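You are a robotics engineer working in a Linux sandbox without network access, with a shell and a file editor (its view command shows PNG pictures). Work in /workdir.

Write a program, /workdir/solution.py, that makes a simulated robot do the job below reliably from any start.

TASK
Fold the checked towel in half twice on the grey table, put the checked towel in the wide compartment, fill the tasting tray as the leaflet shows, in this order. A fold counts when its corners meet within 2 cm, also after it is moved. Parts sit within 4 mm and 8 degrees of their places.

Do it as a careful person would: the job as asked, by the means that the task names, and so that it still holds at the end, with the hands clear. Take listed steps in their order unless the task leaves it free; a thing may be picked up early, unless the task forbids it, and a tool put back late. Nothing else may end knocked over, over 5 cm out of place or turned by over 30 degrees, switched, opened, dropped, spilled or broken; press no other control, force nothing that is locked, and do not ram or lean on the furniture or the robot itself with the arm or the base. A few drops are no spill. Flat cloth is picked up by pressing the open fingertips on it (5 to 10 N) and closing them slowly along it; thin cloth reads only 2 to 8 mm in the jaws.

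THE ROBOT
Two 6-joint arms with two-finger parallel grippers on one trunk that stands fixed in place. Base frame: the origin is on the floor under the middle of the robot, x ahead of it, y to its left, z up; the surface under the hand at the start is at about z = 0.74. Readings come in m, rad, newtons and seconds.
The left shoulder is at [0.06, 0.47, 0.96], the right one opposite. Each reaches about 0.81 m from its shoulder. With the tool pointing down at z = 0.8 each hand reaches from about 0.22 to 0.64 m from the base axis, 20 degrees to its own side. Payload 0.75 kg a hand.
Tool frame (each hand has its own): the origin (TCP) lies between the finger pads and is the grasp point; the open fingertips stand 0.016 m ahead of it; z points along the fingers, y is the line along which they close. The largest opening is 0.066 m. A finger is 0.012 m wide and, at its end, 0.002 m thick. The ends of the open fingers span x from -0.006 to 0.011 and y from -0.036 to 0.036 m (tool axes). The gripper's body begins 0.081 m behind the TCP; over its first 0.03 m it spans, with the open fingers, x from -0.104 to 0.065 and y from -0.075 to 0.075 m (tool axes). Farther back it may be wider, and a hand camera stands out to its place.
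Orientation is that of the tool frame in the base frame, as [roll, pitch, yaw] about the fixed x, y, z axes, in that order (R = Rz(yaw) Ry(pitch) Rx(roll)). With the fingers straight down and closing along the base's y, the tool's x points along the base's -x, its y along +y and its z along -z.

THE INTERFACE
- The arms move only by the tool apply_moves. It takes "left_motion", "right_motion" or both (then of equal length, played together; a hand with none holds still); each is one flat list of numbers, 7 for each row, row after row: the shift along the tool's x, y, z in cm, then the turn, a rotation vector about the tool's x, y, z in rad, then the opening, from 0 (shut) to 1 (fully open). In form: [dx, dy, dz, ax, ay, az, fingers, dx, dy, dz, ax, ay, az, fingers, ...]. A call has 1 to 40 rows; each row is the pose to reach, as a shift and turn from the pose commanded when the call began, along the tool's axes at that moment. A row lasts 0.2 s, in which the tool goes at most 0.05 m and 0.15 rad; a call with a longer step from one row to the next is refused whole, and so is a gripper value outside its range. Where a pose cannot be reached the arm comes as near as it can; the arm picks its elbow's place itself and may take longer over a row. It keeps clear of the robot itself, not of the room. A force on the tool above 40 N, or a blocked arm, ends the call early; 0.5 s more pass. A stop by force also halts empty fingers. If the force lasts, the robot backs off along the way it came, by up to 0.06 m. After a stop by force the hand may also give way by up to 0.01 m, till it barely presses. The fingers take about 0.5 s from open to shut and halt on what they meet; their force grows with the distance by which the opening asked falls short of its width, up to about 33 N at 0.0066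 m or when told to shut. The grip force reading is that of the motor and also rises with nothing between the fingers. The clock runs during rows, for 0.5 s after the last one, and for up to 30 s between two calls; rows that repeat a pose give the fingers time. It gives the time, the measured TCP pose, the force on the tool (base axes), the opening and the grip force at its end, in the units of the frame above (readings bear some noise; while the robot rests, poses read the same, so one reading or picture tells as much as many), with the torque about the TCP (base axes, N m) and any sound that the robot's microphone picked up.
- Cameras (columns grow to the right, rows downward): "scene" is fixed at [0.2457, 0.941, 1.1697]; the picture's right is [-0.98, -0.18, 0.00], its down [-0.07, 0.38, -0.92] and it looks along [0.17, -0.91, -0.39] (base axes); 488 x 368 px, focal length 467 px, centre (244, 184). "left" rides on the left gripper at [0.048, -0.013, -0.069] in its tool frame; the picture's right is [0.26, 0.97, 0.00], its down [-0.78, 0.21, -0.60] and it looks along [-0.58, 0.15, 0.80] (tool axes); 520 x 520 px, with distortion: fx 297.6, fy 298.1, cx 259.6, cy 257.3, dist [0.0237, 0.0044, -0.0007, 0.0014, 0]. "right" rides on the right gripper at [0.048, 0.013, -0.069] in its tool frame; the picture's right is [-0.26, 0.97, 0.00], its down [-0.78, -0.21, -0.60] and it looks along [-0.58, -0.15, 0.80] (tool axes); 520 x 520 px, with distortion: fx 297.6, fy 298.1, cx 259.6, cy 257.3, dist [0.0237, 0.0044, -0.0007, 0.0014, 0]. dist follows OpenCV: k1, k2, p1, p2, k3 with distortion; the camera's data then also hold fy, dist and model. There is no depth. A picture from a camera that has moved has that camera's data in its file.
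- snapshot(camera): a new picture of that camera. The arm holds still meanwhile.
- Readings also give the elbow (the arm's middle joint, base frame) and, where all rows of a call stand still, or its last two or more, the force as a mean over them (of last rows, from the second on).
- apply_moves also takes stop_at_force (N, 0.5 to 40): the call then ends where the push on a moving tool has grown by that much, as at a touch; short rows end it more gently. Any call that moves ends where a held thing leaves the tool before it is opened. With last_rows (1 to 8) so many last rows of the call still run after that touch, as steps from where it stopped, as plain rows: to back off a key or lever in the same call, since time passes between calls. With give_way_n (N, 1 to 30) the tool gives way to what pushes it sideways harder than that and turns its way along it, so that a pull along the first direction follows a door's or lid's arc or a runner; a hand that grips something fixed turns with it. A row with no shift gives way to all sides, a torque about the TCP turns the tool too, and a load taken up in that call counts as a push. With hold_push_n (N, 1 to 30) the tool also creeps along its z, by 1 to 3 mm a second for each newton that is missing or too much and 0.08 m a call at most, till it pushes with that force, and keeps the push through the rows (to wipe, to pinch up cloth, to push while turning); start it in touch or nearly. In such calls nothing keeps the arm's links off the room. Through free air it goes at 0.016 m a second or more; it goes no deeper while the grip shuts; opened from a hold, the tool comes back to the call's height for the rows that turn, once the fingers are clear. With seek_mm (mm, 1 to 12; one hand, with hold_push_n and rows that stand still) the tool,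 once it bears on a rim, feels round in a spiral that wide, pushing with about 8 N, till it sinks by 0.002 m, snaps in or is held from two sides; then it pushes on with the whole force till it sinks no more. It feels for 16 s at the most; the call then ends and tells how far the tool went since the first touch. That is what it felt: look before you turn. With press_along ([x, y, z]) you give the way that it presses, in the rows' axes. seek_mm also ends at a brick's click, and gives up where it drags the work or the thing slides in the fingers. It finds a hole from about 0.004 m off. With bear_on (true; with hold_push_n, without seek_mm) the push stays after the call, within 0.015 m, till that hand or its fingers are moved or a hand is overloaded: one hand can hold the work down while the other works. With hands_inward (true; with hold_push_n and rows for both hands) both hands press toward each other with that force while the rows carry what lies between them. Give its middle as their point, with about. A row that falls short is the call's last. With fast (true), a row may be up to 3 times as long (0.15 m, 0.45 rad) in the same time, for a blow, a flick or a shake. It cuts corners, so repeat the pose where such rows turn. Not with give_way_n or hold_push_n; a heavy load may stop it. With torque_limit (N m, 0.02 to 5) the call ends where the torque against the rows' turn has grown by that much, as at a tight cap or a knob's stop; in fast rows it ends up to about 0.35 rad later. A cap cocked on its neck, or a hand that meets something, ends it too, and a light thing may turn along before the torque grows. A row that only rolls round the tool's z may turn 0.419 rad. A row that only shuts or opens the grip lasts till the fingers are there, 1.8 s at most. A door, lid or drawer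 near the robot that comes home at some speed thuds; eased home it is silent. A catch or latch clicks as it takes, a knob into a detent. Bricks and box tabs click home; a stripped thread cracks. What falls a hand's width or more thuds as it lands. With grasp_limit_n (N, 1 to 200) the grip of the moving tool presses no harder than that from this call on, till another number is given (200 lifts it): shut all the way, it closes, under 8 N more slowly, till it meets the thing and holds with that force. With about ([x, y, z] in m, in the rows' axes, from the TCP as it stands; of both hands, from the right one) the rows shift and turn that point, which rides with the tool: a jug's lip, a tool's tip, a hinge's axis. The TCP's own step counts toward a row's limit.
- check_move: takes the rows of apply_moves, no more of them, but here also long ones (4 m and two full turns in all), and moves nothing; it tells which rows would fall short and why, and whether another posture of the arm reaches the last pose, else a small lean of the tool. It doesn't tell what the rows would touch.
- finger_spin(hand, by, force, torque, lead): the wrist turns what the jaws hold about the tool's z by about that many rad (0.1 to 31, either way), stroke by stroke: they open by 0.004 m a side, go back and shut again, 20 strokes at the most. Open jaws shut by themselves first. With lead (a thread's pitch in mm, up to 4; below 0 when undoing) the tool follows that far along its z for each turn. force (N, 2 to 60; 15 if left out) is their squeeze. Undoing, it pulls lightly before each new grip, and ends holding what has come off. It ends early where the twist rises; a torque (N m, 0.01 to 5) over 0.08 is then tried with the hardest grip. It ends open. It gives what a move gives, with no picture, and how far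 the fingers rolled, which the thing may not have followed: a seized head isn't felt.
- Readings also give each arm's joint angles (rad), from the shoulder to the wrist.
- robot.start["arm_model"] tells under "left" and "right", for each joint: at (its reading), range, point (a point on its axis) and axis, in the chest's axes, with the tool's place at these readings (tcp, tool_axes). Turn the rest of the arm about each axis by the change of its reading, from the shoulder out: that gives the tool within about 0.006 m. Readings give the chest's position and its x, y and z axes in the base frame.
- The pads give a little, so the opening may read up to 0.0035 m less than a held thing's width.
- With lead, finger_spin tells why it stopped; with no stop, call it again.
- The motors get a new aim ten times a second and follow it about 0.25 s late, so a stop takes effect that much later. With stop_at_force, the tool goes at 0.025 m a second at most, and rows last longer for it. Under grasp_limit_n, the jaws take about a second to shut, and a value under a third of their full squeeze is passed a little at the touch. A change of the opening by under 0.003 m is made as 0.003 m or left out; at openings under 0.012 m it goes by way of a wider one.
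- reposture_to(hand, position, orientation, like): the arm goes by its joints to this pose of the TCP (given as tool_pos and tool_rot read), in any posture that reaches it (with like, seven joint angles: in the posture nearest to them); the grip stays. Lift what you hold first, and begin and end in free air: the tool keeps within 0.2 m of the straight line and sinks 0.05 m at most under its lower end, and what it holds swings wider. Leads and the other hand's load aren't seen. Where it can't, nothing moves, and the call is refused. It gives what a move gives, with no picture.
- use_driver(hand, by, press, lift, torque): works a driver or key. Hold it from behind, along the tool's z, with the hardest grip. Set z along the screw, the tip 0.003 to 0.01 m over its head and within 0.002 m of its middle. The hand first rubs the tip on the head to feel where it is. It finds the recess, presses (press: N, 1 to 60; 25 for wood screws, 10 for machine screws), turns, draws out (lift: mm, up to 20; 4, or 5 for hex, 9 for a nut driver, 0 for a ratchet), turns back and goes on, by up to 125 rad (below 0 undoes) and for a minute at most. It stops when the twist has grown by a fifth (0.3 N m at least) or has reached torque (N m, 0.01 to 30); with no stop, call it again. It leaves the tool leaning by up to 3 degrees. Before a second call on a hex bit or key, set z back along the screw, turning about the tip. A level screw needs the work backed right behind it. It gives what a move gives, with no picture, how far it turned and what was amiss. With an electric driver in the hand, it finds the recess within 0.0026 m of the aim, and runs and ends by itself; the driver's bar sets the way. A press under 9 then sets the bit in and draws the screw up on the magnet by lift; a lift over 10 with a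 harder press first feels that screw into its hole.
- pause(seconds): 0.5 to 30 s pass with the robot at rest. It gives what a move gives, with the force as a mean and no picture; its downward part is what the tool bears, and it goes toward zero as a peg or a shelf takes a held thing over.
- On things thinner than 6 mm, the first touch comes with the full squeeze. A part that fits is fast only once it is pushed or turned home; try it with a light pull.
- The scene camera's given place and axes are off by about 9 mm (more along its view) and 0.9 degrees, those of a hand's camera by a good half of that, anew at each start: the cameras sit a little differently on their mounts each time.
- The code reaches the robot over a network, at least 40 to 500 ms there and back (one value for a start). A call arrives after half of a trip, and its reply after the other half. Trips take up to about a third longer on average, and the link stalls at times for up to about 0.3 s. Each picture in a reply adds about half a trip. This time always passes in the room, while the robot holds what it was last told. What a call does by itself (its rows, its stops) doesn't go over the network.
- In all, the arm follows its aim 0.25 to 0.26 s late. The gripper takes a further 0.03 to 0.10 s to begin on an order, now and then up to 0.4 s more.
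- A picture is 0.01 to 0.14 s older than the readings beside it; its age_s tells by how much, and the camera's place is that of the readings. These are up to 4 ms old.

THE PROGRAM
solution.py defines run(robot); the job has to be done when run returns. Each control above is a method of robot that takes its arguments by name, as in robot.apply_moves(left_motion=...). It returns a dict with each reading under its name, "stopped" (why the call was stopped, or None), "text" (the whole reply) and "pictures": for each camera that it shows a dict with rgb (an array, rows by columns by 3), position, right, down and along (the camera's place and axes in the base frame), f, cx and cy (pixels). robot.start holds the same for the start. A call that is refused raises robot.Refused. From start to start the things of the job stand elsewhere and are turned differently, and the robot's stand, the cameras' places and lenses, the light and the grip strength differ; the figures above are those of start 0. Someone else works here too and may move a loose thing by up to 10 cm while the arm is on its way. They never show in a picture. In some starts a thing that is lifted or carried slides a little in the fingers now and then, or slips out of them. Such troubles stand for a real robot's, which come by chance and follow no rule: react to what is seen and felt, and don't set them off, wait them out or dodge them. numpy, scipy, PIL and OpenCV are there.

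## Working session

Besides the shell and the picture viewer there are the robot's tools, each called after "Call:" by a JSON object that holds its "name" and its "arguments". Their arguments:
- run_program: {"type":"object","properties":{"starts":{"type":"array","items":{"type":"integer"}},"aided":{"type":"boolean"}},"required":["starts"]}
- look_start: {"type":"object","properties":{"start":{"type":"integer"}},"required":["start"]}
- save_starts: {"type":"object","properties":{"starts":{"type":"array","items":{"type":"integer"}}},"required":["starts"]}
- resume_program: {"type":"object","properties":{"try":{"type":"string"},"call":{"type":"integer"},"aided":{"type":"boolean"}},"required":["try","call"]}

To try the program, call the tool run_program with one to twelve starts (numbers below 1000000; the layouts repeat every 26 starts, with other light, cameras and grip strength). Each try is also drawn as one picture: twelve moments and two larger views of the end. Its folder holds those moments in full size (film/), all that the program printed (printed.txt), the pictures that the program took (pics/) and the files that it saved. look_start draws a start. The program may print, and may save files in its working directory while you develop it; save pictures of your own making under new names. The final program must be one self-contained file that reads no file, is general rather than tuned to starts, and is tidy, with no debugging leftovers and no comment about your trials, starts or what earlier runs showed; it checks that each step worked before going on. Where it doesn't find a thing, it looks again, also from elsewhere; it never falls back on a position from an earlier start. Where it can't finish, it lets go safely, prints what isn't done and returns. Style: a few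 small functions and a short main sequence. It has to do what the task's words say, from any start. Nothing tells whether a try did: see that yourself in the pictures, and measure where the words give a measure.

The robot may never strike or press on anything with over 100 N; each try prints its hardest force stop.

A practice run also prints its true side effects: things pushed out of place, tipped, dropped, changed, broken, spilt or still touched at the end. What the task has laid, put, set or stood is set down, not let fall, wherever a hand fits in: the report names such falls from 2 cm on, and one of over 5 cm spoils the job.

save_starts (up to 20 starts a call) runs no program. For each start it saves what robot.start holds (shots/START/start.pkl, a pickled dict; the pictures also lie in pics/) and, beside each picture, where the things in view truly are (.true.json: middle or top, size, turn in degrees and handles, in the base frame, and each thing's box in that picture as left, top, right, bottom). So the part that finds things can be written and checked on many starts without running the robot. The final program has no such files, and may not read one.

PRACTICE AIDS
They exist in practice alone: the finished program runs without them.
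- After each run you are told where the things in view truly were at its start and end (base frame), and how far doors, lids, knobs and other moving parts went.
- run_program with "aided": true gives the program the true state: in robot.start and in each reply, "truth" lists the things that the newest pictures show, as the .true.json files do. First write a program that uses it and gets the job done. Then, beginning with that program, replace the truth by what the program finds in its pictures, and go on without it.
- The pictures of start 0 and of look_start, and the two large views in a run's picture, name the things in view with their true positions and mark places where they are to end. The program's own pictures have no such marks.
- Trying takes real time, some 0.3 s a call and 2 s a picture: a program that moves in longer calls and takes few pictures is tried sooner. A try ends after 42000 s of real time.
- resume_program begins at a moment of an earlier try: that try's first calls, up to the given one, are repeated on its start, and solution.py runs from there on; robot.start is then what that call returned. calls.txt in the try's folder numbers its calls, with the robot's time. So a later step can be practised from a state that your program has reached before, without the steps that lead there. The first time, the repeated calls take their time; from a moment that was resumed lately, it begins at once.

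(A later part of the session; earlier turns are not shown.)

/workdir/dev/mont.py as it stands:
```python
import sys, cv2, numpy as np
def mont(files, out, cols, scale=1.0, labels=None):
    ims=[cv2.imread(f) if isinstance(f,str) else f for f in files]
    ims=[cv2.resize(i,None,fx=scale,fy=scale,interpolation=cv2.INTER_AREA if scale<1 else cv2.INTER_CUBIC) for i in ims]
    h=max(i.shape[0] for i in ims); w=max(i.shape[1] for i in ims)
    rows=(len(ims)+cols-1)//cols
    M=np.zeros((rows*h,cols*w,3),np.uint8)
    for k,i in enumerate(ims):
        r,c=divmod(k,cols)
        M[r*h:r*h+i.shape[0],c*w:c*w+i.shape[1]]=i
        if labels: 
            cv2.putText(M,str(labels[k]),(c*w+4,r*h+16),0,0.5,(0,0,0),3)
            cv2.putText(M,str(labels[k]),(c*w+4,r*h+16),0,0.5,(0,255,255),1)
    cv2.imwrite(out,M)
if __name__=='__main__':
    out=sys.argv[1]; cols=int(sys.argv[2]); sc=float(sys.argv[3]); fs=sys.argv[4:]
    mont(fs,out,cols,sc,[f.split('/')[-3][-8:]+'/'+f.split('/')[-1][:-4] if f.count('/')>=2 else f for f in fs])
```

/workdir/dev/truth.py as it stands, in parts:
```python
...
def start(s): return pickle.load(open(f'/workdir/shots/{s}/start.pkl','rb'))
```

View /workdir/dev/m.png

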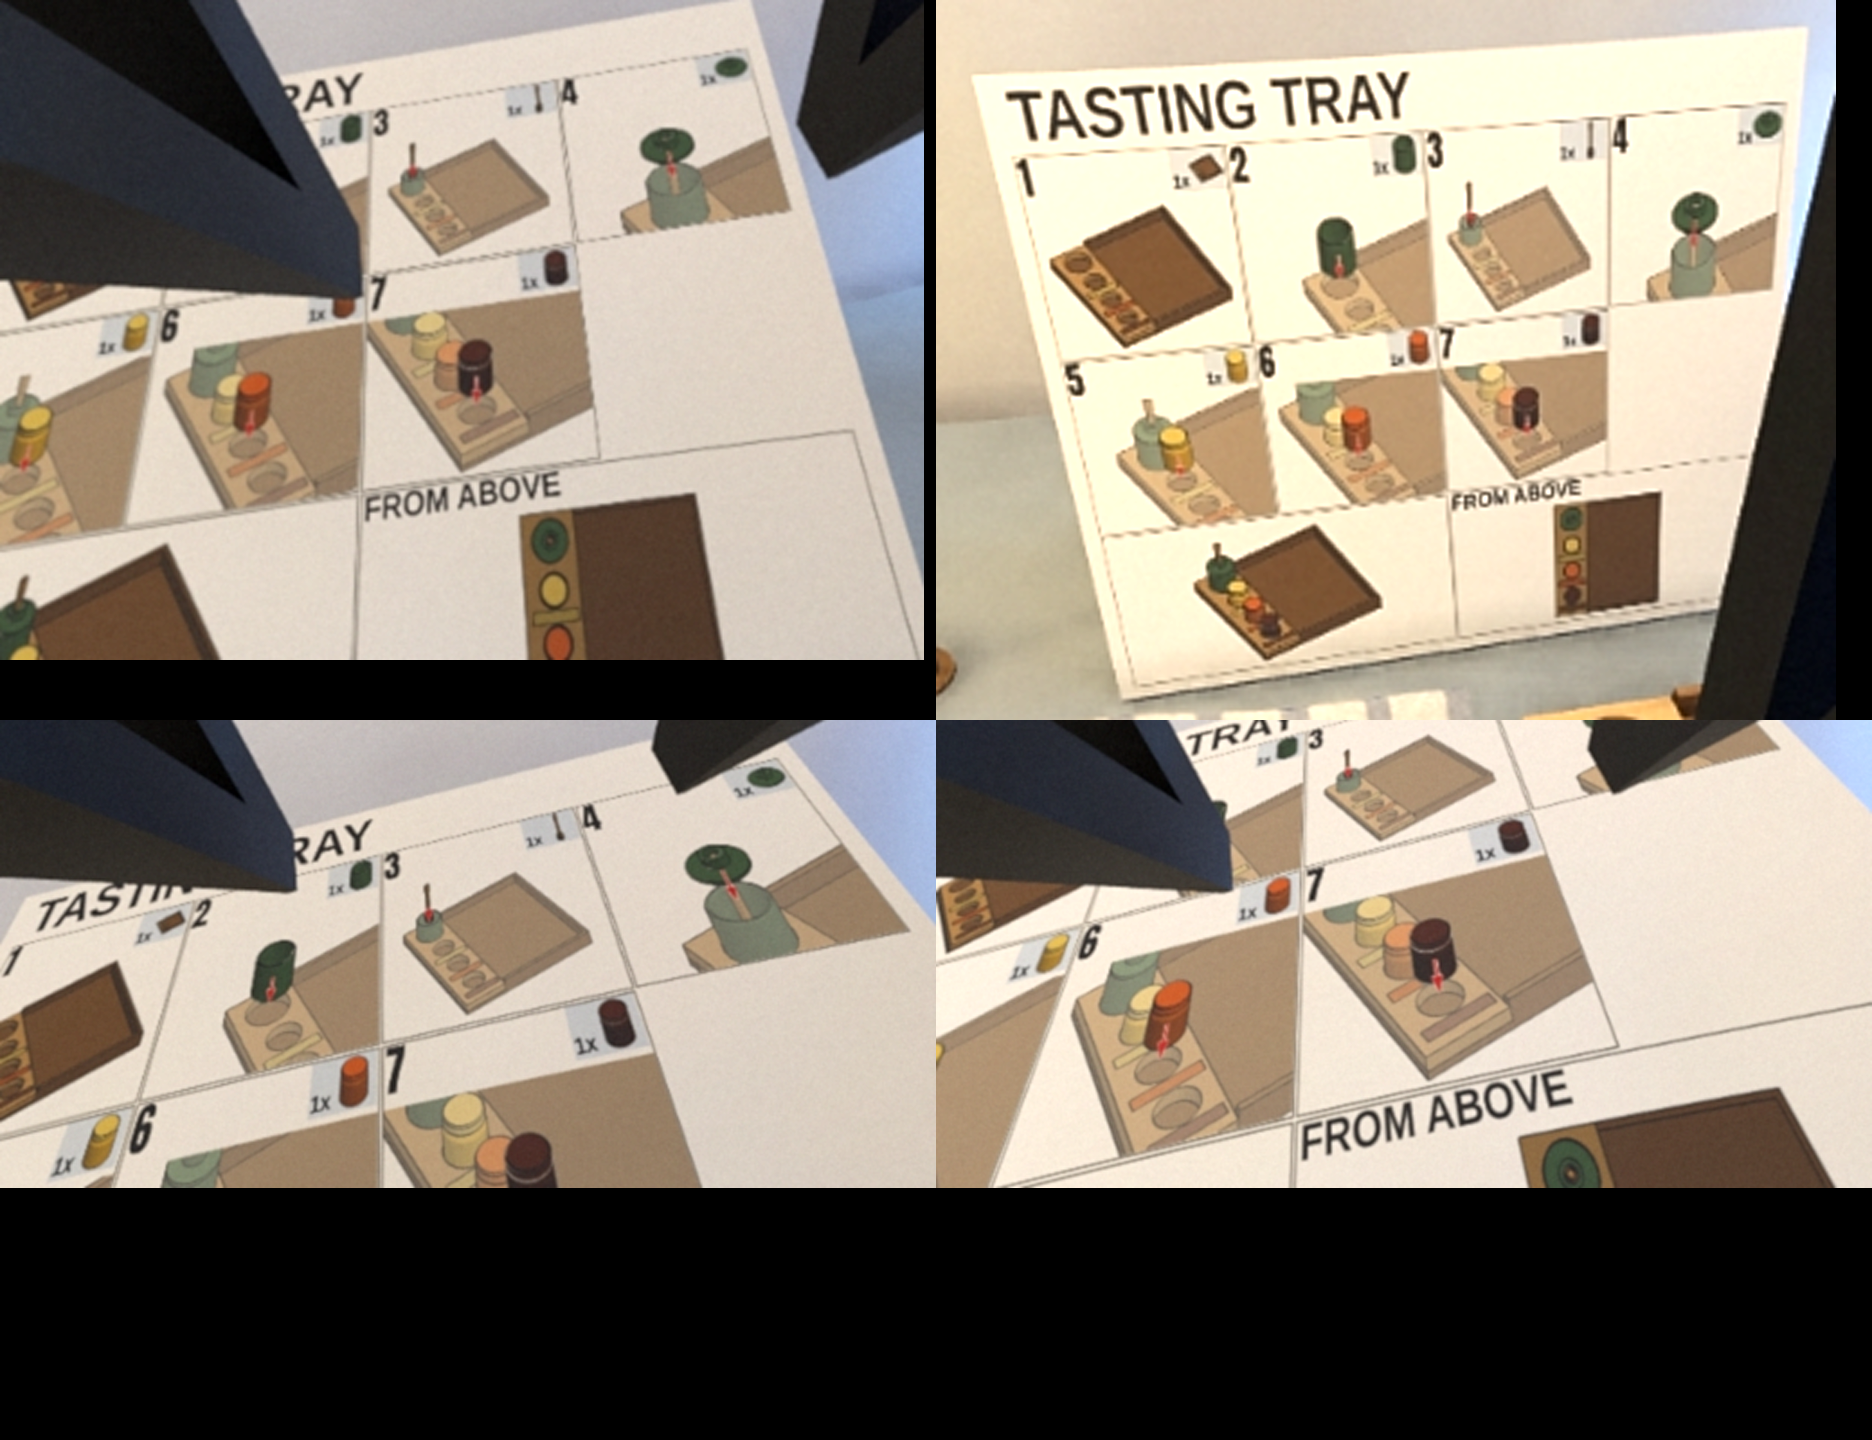

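```bash
cd /workdir
mkdir -p dev/parts; cat > dev/parts/base0.py <<'E'
import numpy as np, cv2, time, pickle
from scipy.spatial.transform import Rotation as Rot
DOWN = np.diag([-1., 1, -1])
HANDS = ('left', 'right')
LOG = []
def rotv(v): return Rot.from_rotvec(v).as_matrix()
def logr(R): return Rot.from_matrix(R).as_rotvec()
def aim(tilt=0, az=0, spin=0):
    return Rot.from_euler('ZY', [az, -tilt], degrees=True).as_matrix() @ DOWN @ Rot.from_euler('z', spin, degrees=True).as_matrix()
class Arm:
    def __init__(s, robot, name):
        s.robot, s.name = robot, name
        st = robot.start
        s.read(st)
        s.cp, s.cR = s.p.copy(), s.R.copy()
        if np.linalg.norm(logr(s.R.T @ DOWN)) < 0.04: s.cR = DOWN.copy()
        s.g = s.width / 0.066 if s.width > 0.06 else 0.
    def read(s, r):
        n = s.name
        s.p = np.array(r[n + '_tool_pos']); s.R = Rot.from_euler('xyz', r[n + '_tool_rot']).as_matrix()
        s.q = np.array(r[n + '_joint angles']); s.width = r[n + '_grip_width']; s.f = np.array(r.get(n + '_mean force', r[n + '_contact_force'])); s.gf = r[n + '_gripper_force']
    def rows(s, path):
        out = []
        for p, R, g in path:
            out += list(100 * s.cR.T @ (p - s.cp)) + list(logr(s.cR.T @ R)) + [g]
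        return [float(x) for x in out]
    def line(s, p, R=None, g=None, n=None, step=0.045, frm=None):
        p0, R0, g0 = frm or (s.cp, s.cR, s.g)
        p = np.array(p, float); R = R0 if R is None else R; g = g0 if g is None else g
        w = logr(R0.T @ R)
        n = n or int(max(np.linalg.norm(p - p0) / step, np.linalg.norm(w) / 0.14)) + 1
        return [(p0 + (p - p0) * k / n, R0 @ rotv(w * k / n), g0 + (g - g0) * k / n) for k in range(1, n + 1)]
class Bot:
    def __init__(s, robot):
        s.robot = robot; s.L = Arm(robot, 'left'); s.Rt = Arm(robot, 'right'); s.arms = {'left': s.L, 'right': s.Rt}
        LOG.append(('start', {k: v for k, v in robot.start.items() if k != 'pictures'}))
        s.npic = 0
    def play(s, paths, **kw):
        n = max(len(p) for p in paths.values())
        paths = {a: p + [p[-1]] * (n - len(p)) for a, p in paths.items()}
        for i in range(0, n, 40):
            r = s.robot.apply_moves(**{a.name + '_motion': a.rows(p[i:i + 40]) for a, p in paths.items()}, **kw)
            for a, p in paths.items(): a.cp, a.cR, a.g = p[i:i + 40][-1]
            for a in s.arms.values(): a.read(r)
            s.last = r
            LOG.append(('move', {a.name: (a.cp, a.cR, a.g) for a in s.arms.values()}, kw, {k: v for k, v in r.items() if k != 'pictures'}))
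            if r['stopped']: print('STOPPED', r['stopped']); break
        return r
    def snap(s, cam):
        r = s.robot.snapshot(camera=cam)
        pic = dict(r['pictures'][cam]); pic['cam'] = cam; pic['truth'] = r.get('truth')
        if cam in s.arms:
            a = s.arms[cam]; pic.update(p=a.p, R=a.R, q=a.q, width=a.width, cp=a.cp, cR=a.cR)
        LOG.append(('pic', pic))
        return pic
def dump():
    pickle.dump(LOG, open('log.pkl', 'wb'))
E
cat > dev/parts/exp1.py <<'E'
def run(robot):
    b = Bot(robot); L, R = b.L, b.Rt
    T = {t['name']: t for t in robot.start['truth']}
    tx, ty = T['tasting tray']['centre'][:2]
    tw = np.array(T['checked towel']['centre'])
    rng = np.random.default_rng(1)
    try:
        for tilt, az, d, spin in [(0,0,.16,0),(-20,0,.2,0),(-35,0,.2,0),(20,0,.16,0),(35,0,.16,0),(0,30,.16,0),(20,30,.14,0),(0,60,.16,0),(-20,60,.16,0),(0,90,.16,0),(20,90,.16,0),(0,-30,.16,0),(0,0,.08,0),(0,0,.12,0),(0,0,.2,0),(0,0,.12,0),(10,30,.10,0),(10,30,.06,0)]:
            Rr = aim(tilt, az, spin)
            look = np.array([tx, ty + 0.09, 0.77])
            v = Rr @ np.array([-0.25, -0.08, 0.96])
            p = look - v * (d + 0.085) - Rr @ np.array([0.048, 0.013, -0.069])
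            Rl = aim(tilt * 0.7, -30 - az * 0.7)
            look = np.array([0.42, 0.28, 0.77])
            v = Rl @ np.array([-0.25, 0.08, 0.96])
            pl = look - v * (max(d,0.16) + 0.085) - Rl @ np.array([0.048, -0.013, -0.069])
            pr, plr = R.line(p, Rr), L.line(pl, Rl)
            n = max(len(pr), len(plr))
            pr, plr = R.line(p, Rr, n=n), L.line(pl, Rl, n=n)
            b.play({R: pr + pr[-1:], L: plr + plr[-1:]})
            b.snap('right'); b.snap('left')
    finally:
        dump()
E
cat dev/parts/base0.py dev/parts/exp1.py > solution.py
```

```text
(no output)
```

Call:
{"name": "run_program", "arguments": {"starts": [0,1,2,4], "aided": true}}

```text
start 0: the program ran to its end; ended at 35 s after 54 calls; force stops 0; side effects: none; picture: runs/004_start0/film.png
truly, at the start (base frame, m): checked towel middle [0.386, 0.019, 0.741], its own corners [[0.231, -0.188, 0.741], [0.532, -0.186, 0.741], [0.535, 0.216, 0.741], [0.233, 0.214, 0.742]], 100% lying open; grey table top [0.585, -0.05, 0.74], turned -90.0 degrees; wide compartment top [0.41, -0.396, 0.748], turned -90.0 degrees; honey pot middle [0.7, 0.238, 0.77], turned 88.0 degrees; honey dipper middle [0.509, 0.302, 0.803], turned -83.0 degrees; pot lid middle [0.434, 0.385, 0.753], turned 16.0 degrees; pale honey jar middle [0.325, 0.314, 0.765], turned 99.0 degrees; amber honey jar middle [0.415, 0.292, 0.765], turned 18.0 degrees; dark honey jar middle [0.494, 0.485, 0.765], turned 90.0 degrees; tasting tray middle [0.41, -0.355, 0.755], turned -90.0 degrees; dipper stand middle [0.509, 0.302, 0.755], turned -83.0 degrees
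truly, at the end (base frame, m): checked towel middle [0.386, 0.019, 0.741], its own corners [[0.231, -0.188, 0.741], [0.532, -0.186, 0.741], [0.535, 0.216, 0.741], [0.233, 0.214, 0.742]], 100% lying open; grey table top [0.585, -0.05, 0.74], turned -90.0 degrees; wide compartment top [0.41, -0.396, 0.748], turned -90.0 degrees; honey pot middle [0.7, 0.238, 0.77], turned 88.0 degrees; honey dipper middle [0.509, 0.302, 0.803], turned -83.0 degrees; pot lid middle [0.434, 0.385, 0.753], turned 16.0 degrees; pale honey jar middle [0.325, 0.314, 0.765], turned 99.0 degrees; amber honey jar middle [0.415, 0.292, 0.765], turned 18.0 degrees; dark honey jar middle [0.494, 0.485, 0.765], turned 90.0 degrees; tasting tray middle [0.41, -0.355, 0.755], turned -90.0 degrees; dipper stand middle [0.509, 0.302, 0.755], turned -83.0 degrees; tray leaflet middle [0.773, -0.062, 0.873], turned -103.0 degrees

start 1: the program crashed; ended at 0 s after 1 calls; force stops 0; side effects: none; picture: runs/004_start1/film.png
truly, at the start (base frame, m): checked towel middle [0.48, 0.02, 0.741], its own corners [[0.328, -0.19, 0.741], [0.629, -0.183, 0.741], [0.625, 0.22, 0.741], [0.324, 0.213, 0.742]], 100% lying open; grey table top [0.585, -0.05, 0.74], turned -90.0 degrees; wide compartment top [0.41, -0.396, 0.748], turned -90.0 degrees; honey pot middle [0.614, 0.449, 0.77], turned -18.0 degrees; honey dipper middle [0.644, 0.265, 0.803], turned -70.0 degrees; pot lid middle [0.452, 0.298, 0.753], turned -119.0 degrees; pale honey jar middle [0.333, 0.37, 0.765], turned 72.0 degrees; amber honey jar middle [0.756, 0.31, 0.765], turned 130.0 degrees; dark honey jar middle [0.284, 0.282, 0.765], turned 132.0 degrees; tasting tray middle [0.41, -0.355, 0.755], turned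 -90.0 degrees; folded teal t-shirt middle [0.44, 1.047, 0.771], turned -89.0 degrees
truly, at the end (base frame, m): checked towel middle [0.48, 0.02, 0.741], its own corners [[0.328, -0.19, 0.741], [0.629, -0.183, 0.741], [0.625, 0.22, 0.741], [0.324, 0.213, 0.742]], 100% lying open; grey table top [0.585, -0.05, 0.74], turned -90.0 degrees; wide compartment top [0.41, -0.396, 0.748], turned -90.0 degrees; honey pot middle [0.614, 0.449, 0.77], turned -18.0 degrees; honey dipper middle [0.644, 0.265, 0.803], turned -70.0 degrees; pot lid middle [0.452, 0.298, 0.753], turned -119.0 degrees; pale honey jar middle [0.333, 0.37, 0.765], turned 72.0 degrees; amber honey jar middle [0.756, 0.31, 0.765], turned 130.0 degrees; dark honey jar middle [0.284, 0.282, 0.765], turned 132.0 degrees; tasting tray middle [0.41, -0.355, 0.755], turned -90.0 degrees; folded teal t-shirt middle [0.44, 1.047, 0.771], turned -89.0 degrees
Traceback (most recent call last):
  File "solution.py", line 77, in run
    b.play({R: pr + pr[-1:], L: plr + plr[-1:]})
    ~~~~~~^^^^^^^^^^^^^^^^^^^^^^^^^^^^^^^^^^^^^^
  File "solution.py", line 42, in play
    r = s.robot.apply_moves(**{a.name + '_motion': a.rows(p[i:i + 40]) for a, p in paths.items()}, **kw)
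Refused: 1.0015151515151515 is not a number from 0 to 1

start 2: the program ran to its end; ended at 41 s after 54 calls; force stops 0; side effects: none; picture: runs/004_start2/film.png
truly, at the start (base frame, m): checked towel middle [0.42, 0.031, 0.741], its own corners [[0.262, -0.174, 0.741], [0.563, -0.177, 0.741], [0.572, 0.226, 0.741], [0.27, 0.229, 0.742]], 100% lying open; grey table top [0.585, -0.05, 0.74], turned -90.0 degrees; wide compartment top [0.41, -0.396, 0.748], turned -90.0 degrees; honey pot middle [0.365, 0.304, 0.77], turned -171.0 degrees; honey dipper middle [0.666, 0.231, 0.803], turned -117.0 degrees; pot lid middle [0.309, 0.447, 0.753], turned 61.0 degrees; pale honey jar middle [0.483, 0.307, 0.765], turned 149.0 degrees; amber honey jar middle [0.667, 0.34, 0.765], turned 56.0 degrees; dark honey jar middle [0.457, 0.492, 0.765], turned 52.0 degrees; tasting tray middle [0.41, -0.355, 0.755], turned -90.0 degrees; folded teal t-shirt middle [0.44, 1.047, 0.771], turned -89.0 degrees; folded teal t-shirt middle [0.432, 1.05, 0.75], turned -91.0 degrees
truly, at the end (base frame, m): checked towel middle [0.42, 0.031, 0.741], its own corners [[0.262, -0.174, 0.741], [0.563, -0.177, 0.741], [0.572, 0.226, 0.741], [0.27, 0.229, 0.742]], 100% lying open; grey table top [0.585, -0.05, 0.74], turned -90.0 degrees; wide compartment top [0.41, -0.396, 0.748], turned -90.0 degrees; honey pot middle [0.365, 0.304, 0.77], turned -171.0 degrees; honey dipper middle [0.666, 0.231, 0.803], turned -117.0 degrees; pot lid middle [0.309, 0.447, 0.753], turned 61.0 degrees; pale honey jar middle [0.483, 0.307, 0.765], turned 149.0 degrees; amber honey jar middle [0.667, 0.34, 0.765], turned 56.0 degrees; dark honey jar middle [0.457, 0.492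, 0.765], turned 52.0 degrees; tasting tray middle [0.41, -0.355, 0.755], turned -90.0 degrees; dipper stand middle [0.666, 0.231, 0.755], turned -117.0 degrees; tray leaflet middle [0.809, -0.189, 0.873], turned -93.0 degrees

start 4: the program ran to its end; ended at 41 s after 54 calls; force stops 0; side effects: none; picture: runs/004_start4/film.png
truly, at the start (base frame, m): checked towel middle [0.462, 0.022, 0.741], its own corners [[0.3, -0.18, 0.741], [0.601, -0.188, 0.741], [0.617, 0.215, 0.741], [0.316, 0.223, 0.742]], 100% lying open; grey table top [0.585, -0.05, 0.74], turned -90.0 degrees; wide compartment top [0.41, -0.396, 0.748], turned -90.0 degrees; honey pot middle [0.474, 0.424, 0.77], turned -62.0 degrees; honey dipper middle [0.674, 0.144, 0.803], turned -103.0 degrees; pot lid middle [0.487, 0.31, 0.753], turned 34.0 degrees; pale honey jar middle [0.394, 0.392, 0.765], turned -95.0 degrees; amber honey jar middle [0.397, 0.304, 0.765], turned -113.0 degrees; dark honey jar middle [0.296, 0.408, 0.765], turned -2.0 degrees; dipper stand middle [0.674, 0.144, 0.755], turned -103.0 degrees; tasting tray middle [0.41, -0.355, 0.755], turned -90.0 degrees
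truly, at the end (base frame, m): checked towel middle [0.462, 0.022, 0.741], its own corners [[0.3, -0.18, 0.741], [0.601, -0.188, 0.741], [0.617, 0.215, 0.741], [0.316, 0.223, 0.742]], 100% lying open; grey table top [0.585, -0.05, 0.74], turned -90.0 degrees; wide compartment top [0.41, -0.396, 0.748], turned -90.0 degrees; honey pot middle [0.474, 0.424, 0.77], turned -62.0 degrees; honey dipper middle [0.674, 0.144, 0.803], turned -103.0 degrees; pot lid middle [0.487, 0.31, 0.753], turned 34.0 degrees; pale honey jar middle [0.394, 0.392, 0.765], turned -95.0 degrees; amber honey jar middle [0.397, 0.304, 0.765], turned -113.0 degrees; dark honey jar middle [0.296, 0.408, 0.765], turned -2.0 degrees; tasting tray middle [0.41, -0.355, 0.755], turned -90.0 degrees; tray leaflet middle [0.728, -0.188, 0.873], turned -89.0 degrees; dipper stand middle [0.674, 0.144, 0.755], turned -103.0 degrees
```

```bash
cd /workdir; ls -la runs runs/*start4
```

```text
runs:
total 28
drwxr-xr-x 7 agent agent 4096 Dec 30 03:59 .
drwxr-xr-x 7 agent agent 4096 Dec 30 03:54 ..
drwxr-xr-x 4 agent agent 4096 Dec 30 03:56 003_start0
drwxr-xr-x 4 agent agent 4096 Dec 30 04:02 004_start0
drwxr-xr-x 4 agent agent 4096 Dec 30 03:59 004_start1
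drwxr-xr-x 4 agent agent 4096 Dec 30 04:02 004_start2
drwxr-xr-x 4 agent agent 4096 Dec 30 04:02 004_start4

runs/004_start4:
total 29804
drwxr-xr-x 4 agent agent     4096 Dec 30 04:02 .
drwxr-xr-x 7 agent agent     4096 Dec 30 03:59 ..
-rw-r--r-- 1 agent agent     1059 Jan  1  1970 calls.txt
drwxr-xr-x 2 agent agent     4096 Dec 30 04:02 film
-rw-r--r-- 1 agent agent  1101935 Jan  1  1970 film.png
-rw-r--r-- 1 agent agent 29381636 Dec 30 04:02 log.pkl
drwxr-xr-x 2 agent agent     4096 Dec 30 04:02 pics
-rw-r--r-- 1 agent agent        0 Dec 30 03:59 printed.txt
-rw-r--r-- 1 agent agent     4218 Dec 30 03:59 solution.py
```

```bash
cd /workdir; df -h . | tail -1; sed -i 's/s.g = s.width \/ 0.066 if s.width > 0.06 else 0./s.g = 1. if s.width > 0.06 else 0./' dev/parts/base0.py
python3 dev/mont.py dev/m.png 6 0.6 $(ls runs/004_start0/pics/*right.png | grep -v 000_)
```

```text
/dev/vda        252G  1.6G   80G   2% /
```

View /workdir/dev/m.png

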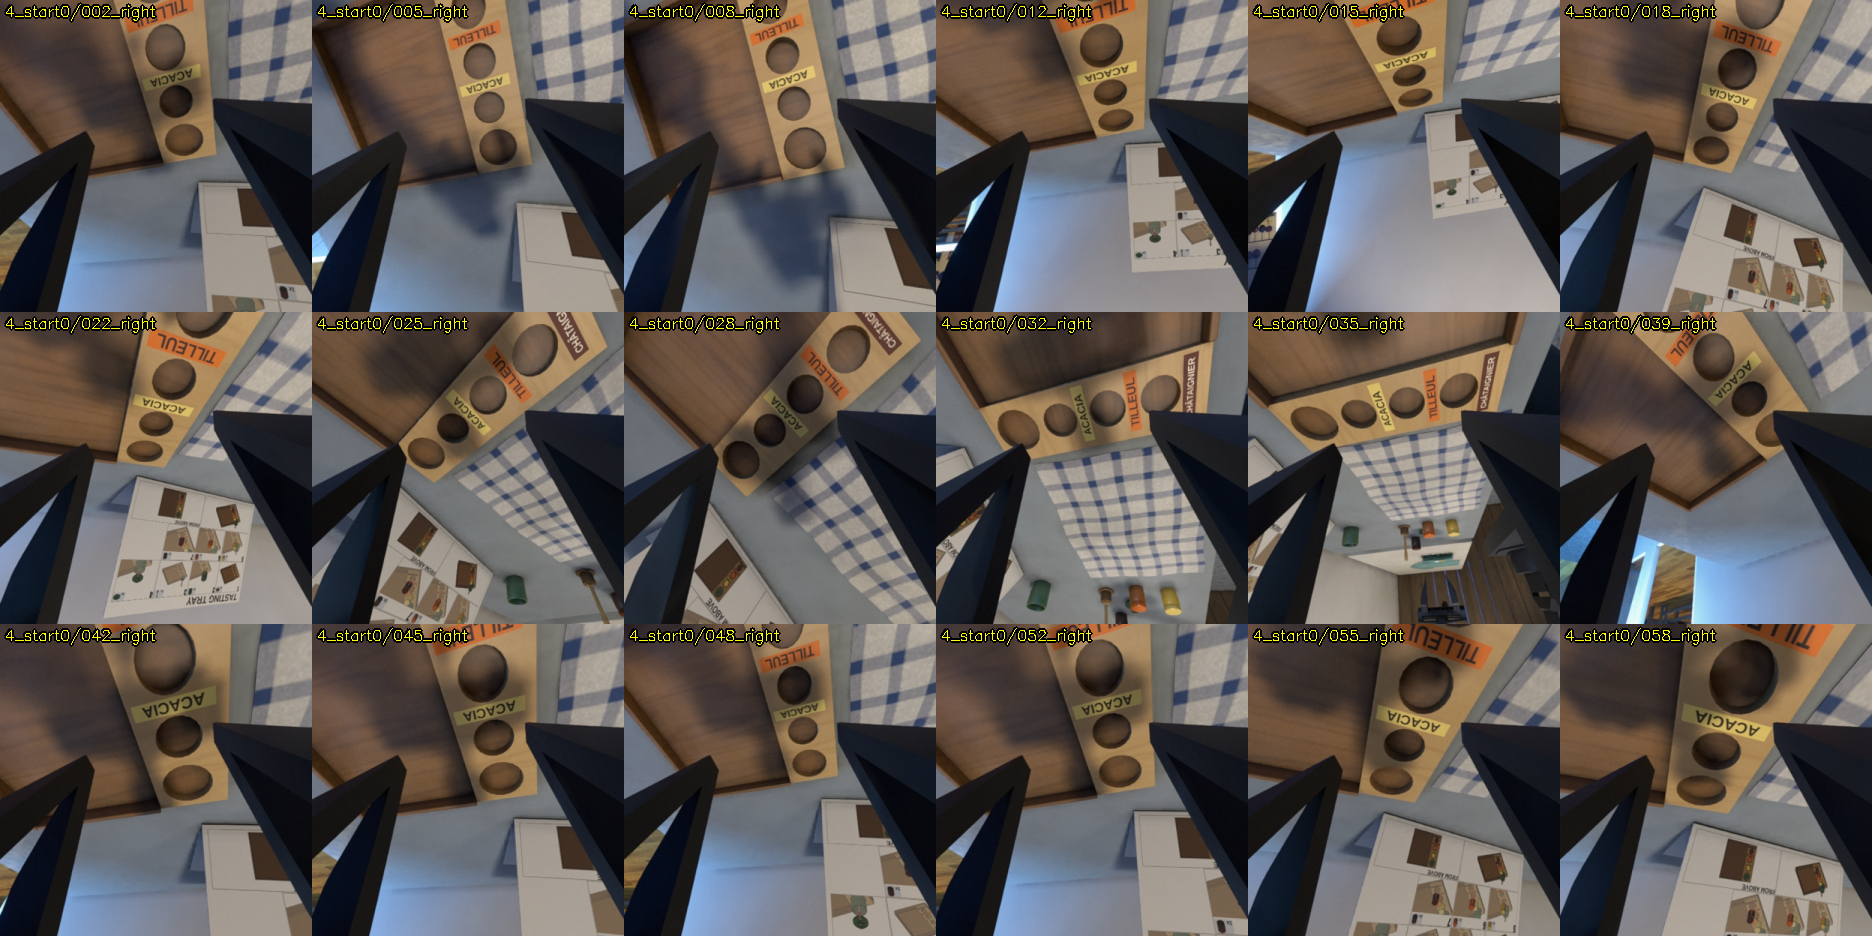

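```bash
cd /workdir/dev; cat > vis0.py <<'E'
import numpy as np, cv2, pickle
from scipy.spatial.transform import Rotation as Rot
def rotv(v): return Rot.from_rotvec(v).as_matrix()
def logr(R): return Rot.from_matrix(R).as_rotvec()
def loadlog(d): return pickle.load(open(f'/workdir/runs/{d}/log.pkl','rb'))
def pics(d,cam=None): return [e[1] for e in loadlog(d) if e[0]=='pic' and (cam is None or e[1]['cam']==cam)]
class Cam:
    def __init__(s,pic):
        s.pic=pic; s.rgb=pic['rgb']; s.t=np.array(pic['position'],float)
        s.R=Rot.from_matrix(np.array([pic['right'],pic['down'],pic['along']],float).T).as_matrix()
        s.K=np.array([[pic['f'],0,pic['cx']],[0,pic.get('fy',pic['f']),pic['cy']],[0,0,1.]]); s.D=np.array(pic.get('dist',[0]*5),float)
    def proj(s,P,R=None,t=None):
        R=s.R if R is None else R; t=s.t if t is None else t
        c=(np.asarray(P,float)-t)@R; z=np.maximum(c[...,2],1e-3); x=c[...,0]/z; y=c[...,1]/z
        r2=x*x+y*y; k1,k2,p1,p2,k3=s.D; m=1+k1*r2+k2*r2*r2
        xd=x*m+2*p1*x*y+p2*(r2+2*x*x); yd=y*m+p1*(r2+2*y*y)+2*p2*x*y
        return np.stack([xd*s.K[0,0]+s.K[0,2],yd*s.K[1,1]+s.K[1,2]],-1)
    def rays(s,uv):
        n=cv2.undistortPoints(np.asarray(uv,float).reshape(-1,1,2),s.K,s.D).reshape(-1,2)
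        return np.c_[n,np.ones(len(n))]@s.R.T
    def hit(s,uv,z):
        d=s.rays(uv); return s.t+d*((z-s.t[2])/d[:,2])[:,None]
    def rect(s,x0,x1,y0,y1,z,res=0.001):
        X,Y=np.meshgrid(np.arange(x1,x0,-res),np.arange(y1,y0,-res),indexing='ij')
        uv=s.proj(np.stack([X,Y,np.full_like(X,z)],-1)).astype(np.float32)
        return cv2.remap(s.rgb,uv[...,0],uv[...,1],cv2.INTER_LINEAR)
E
python3 - <<'E'
from vis0 import *
from mont import mont
P=pics('004_start0','right')
ims=[]
for i in [0,1,2,5,7,8,9,10]:
    c=Cam(P[i]); im=c.rect(0.24,0.60,-0.33,-0.17,0.77,0.0005)[...,::-1].copy()
    cv2.rectangle(im,(int((-.17+.207)/.0005),int((.6-.555)/.0005)),(int((-.17+.299)/.0005),int((.6-.265)/.0005)),(0,255,0),1)
    ims.append(im)
mont(ims,'m.png',4)
E
```

```text
(no output)
```

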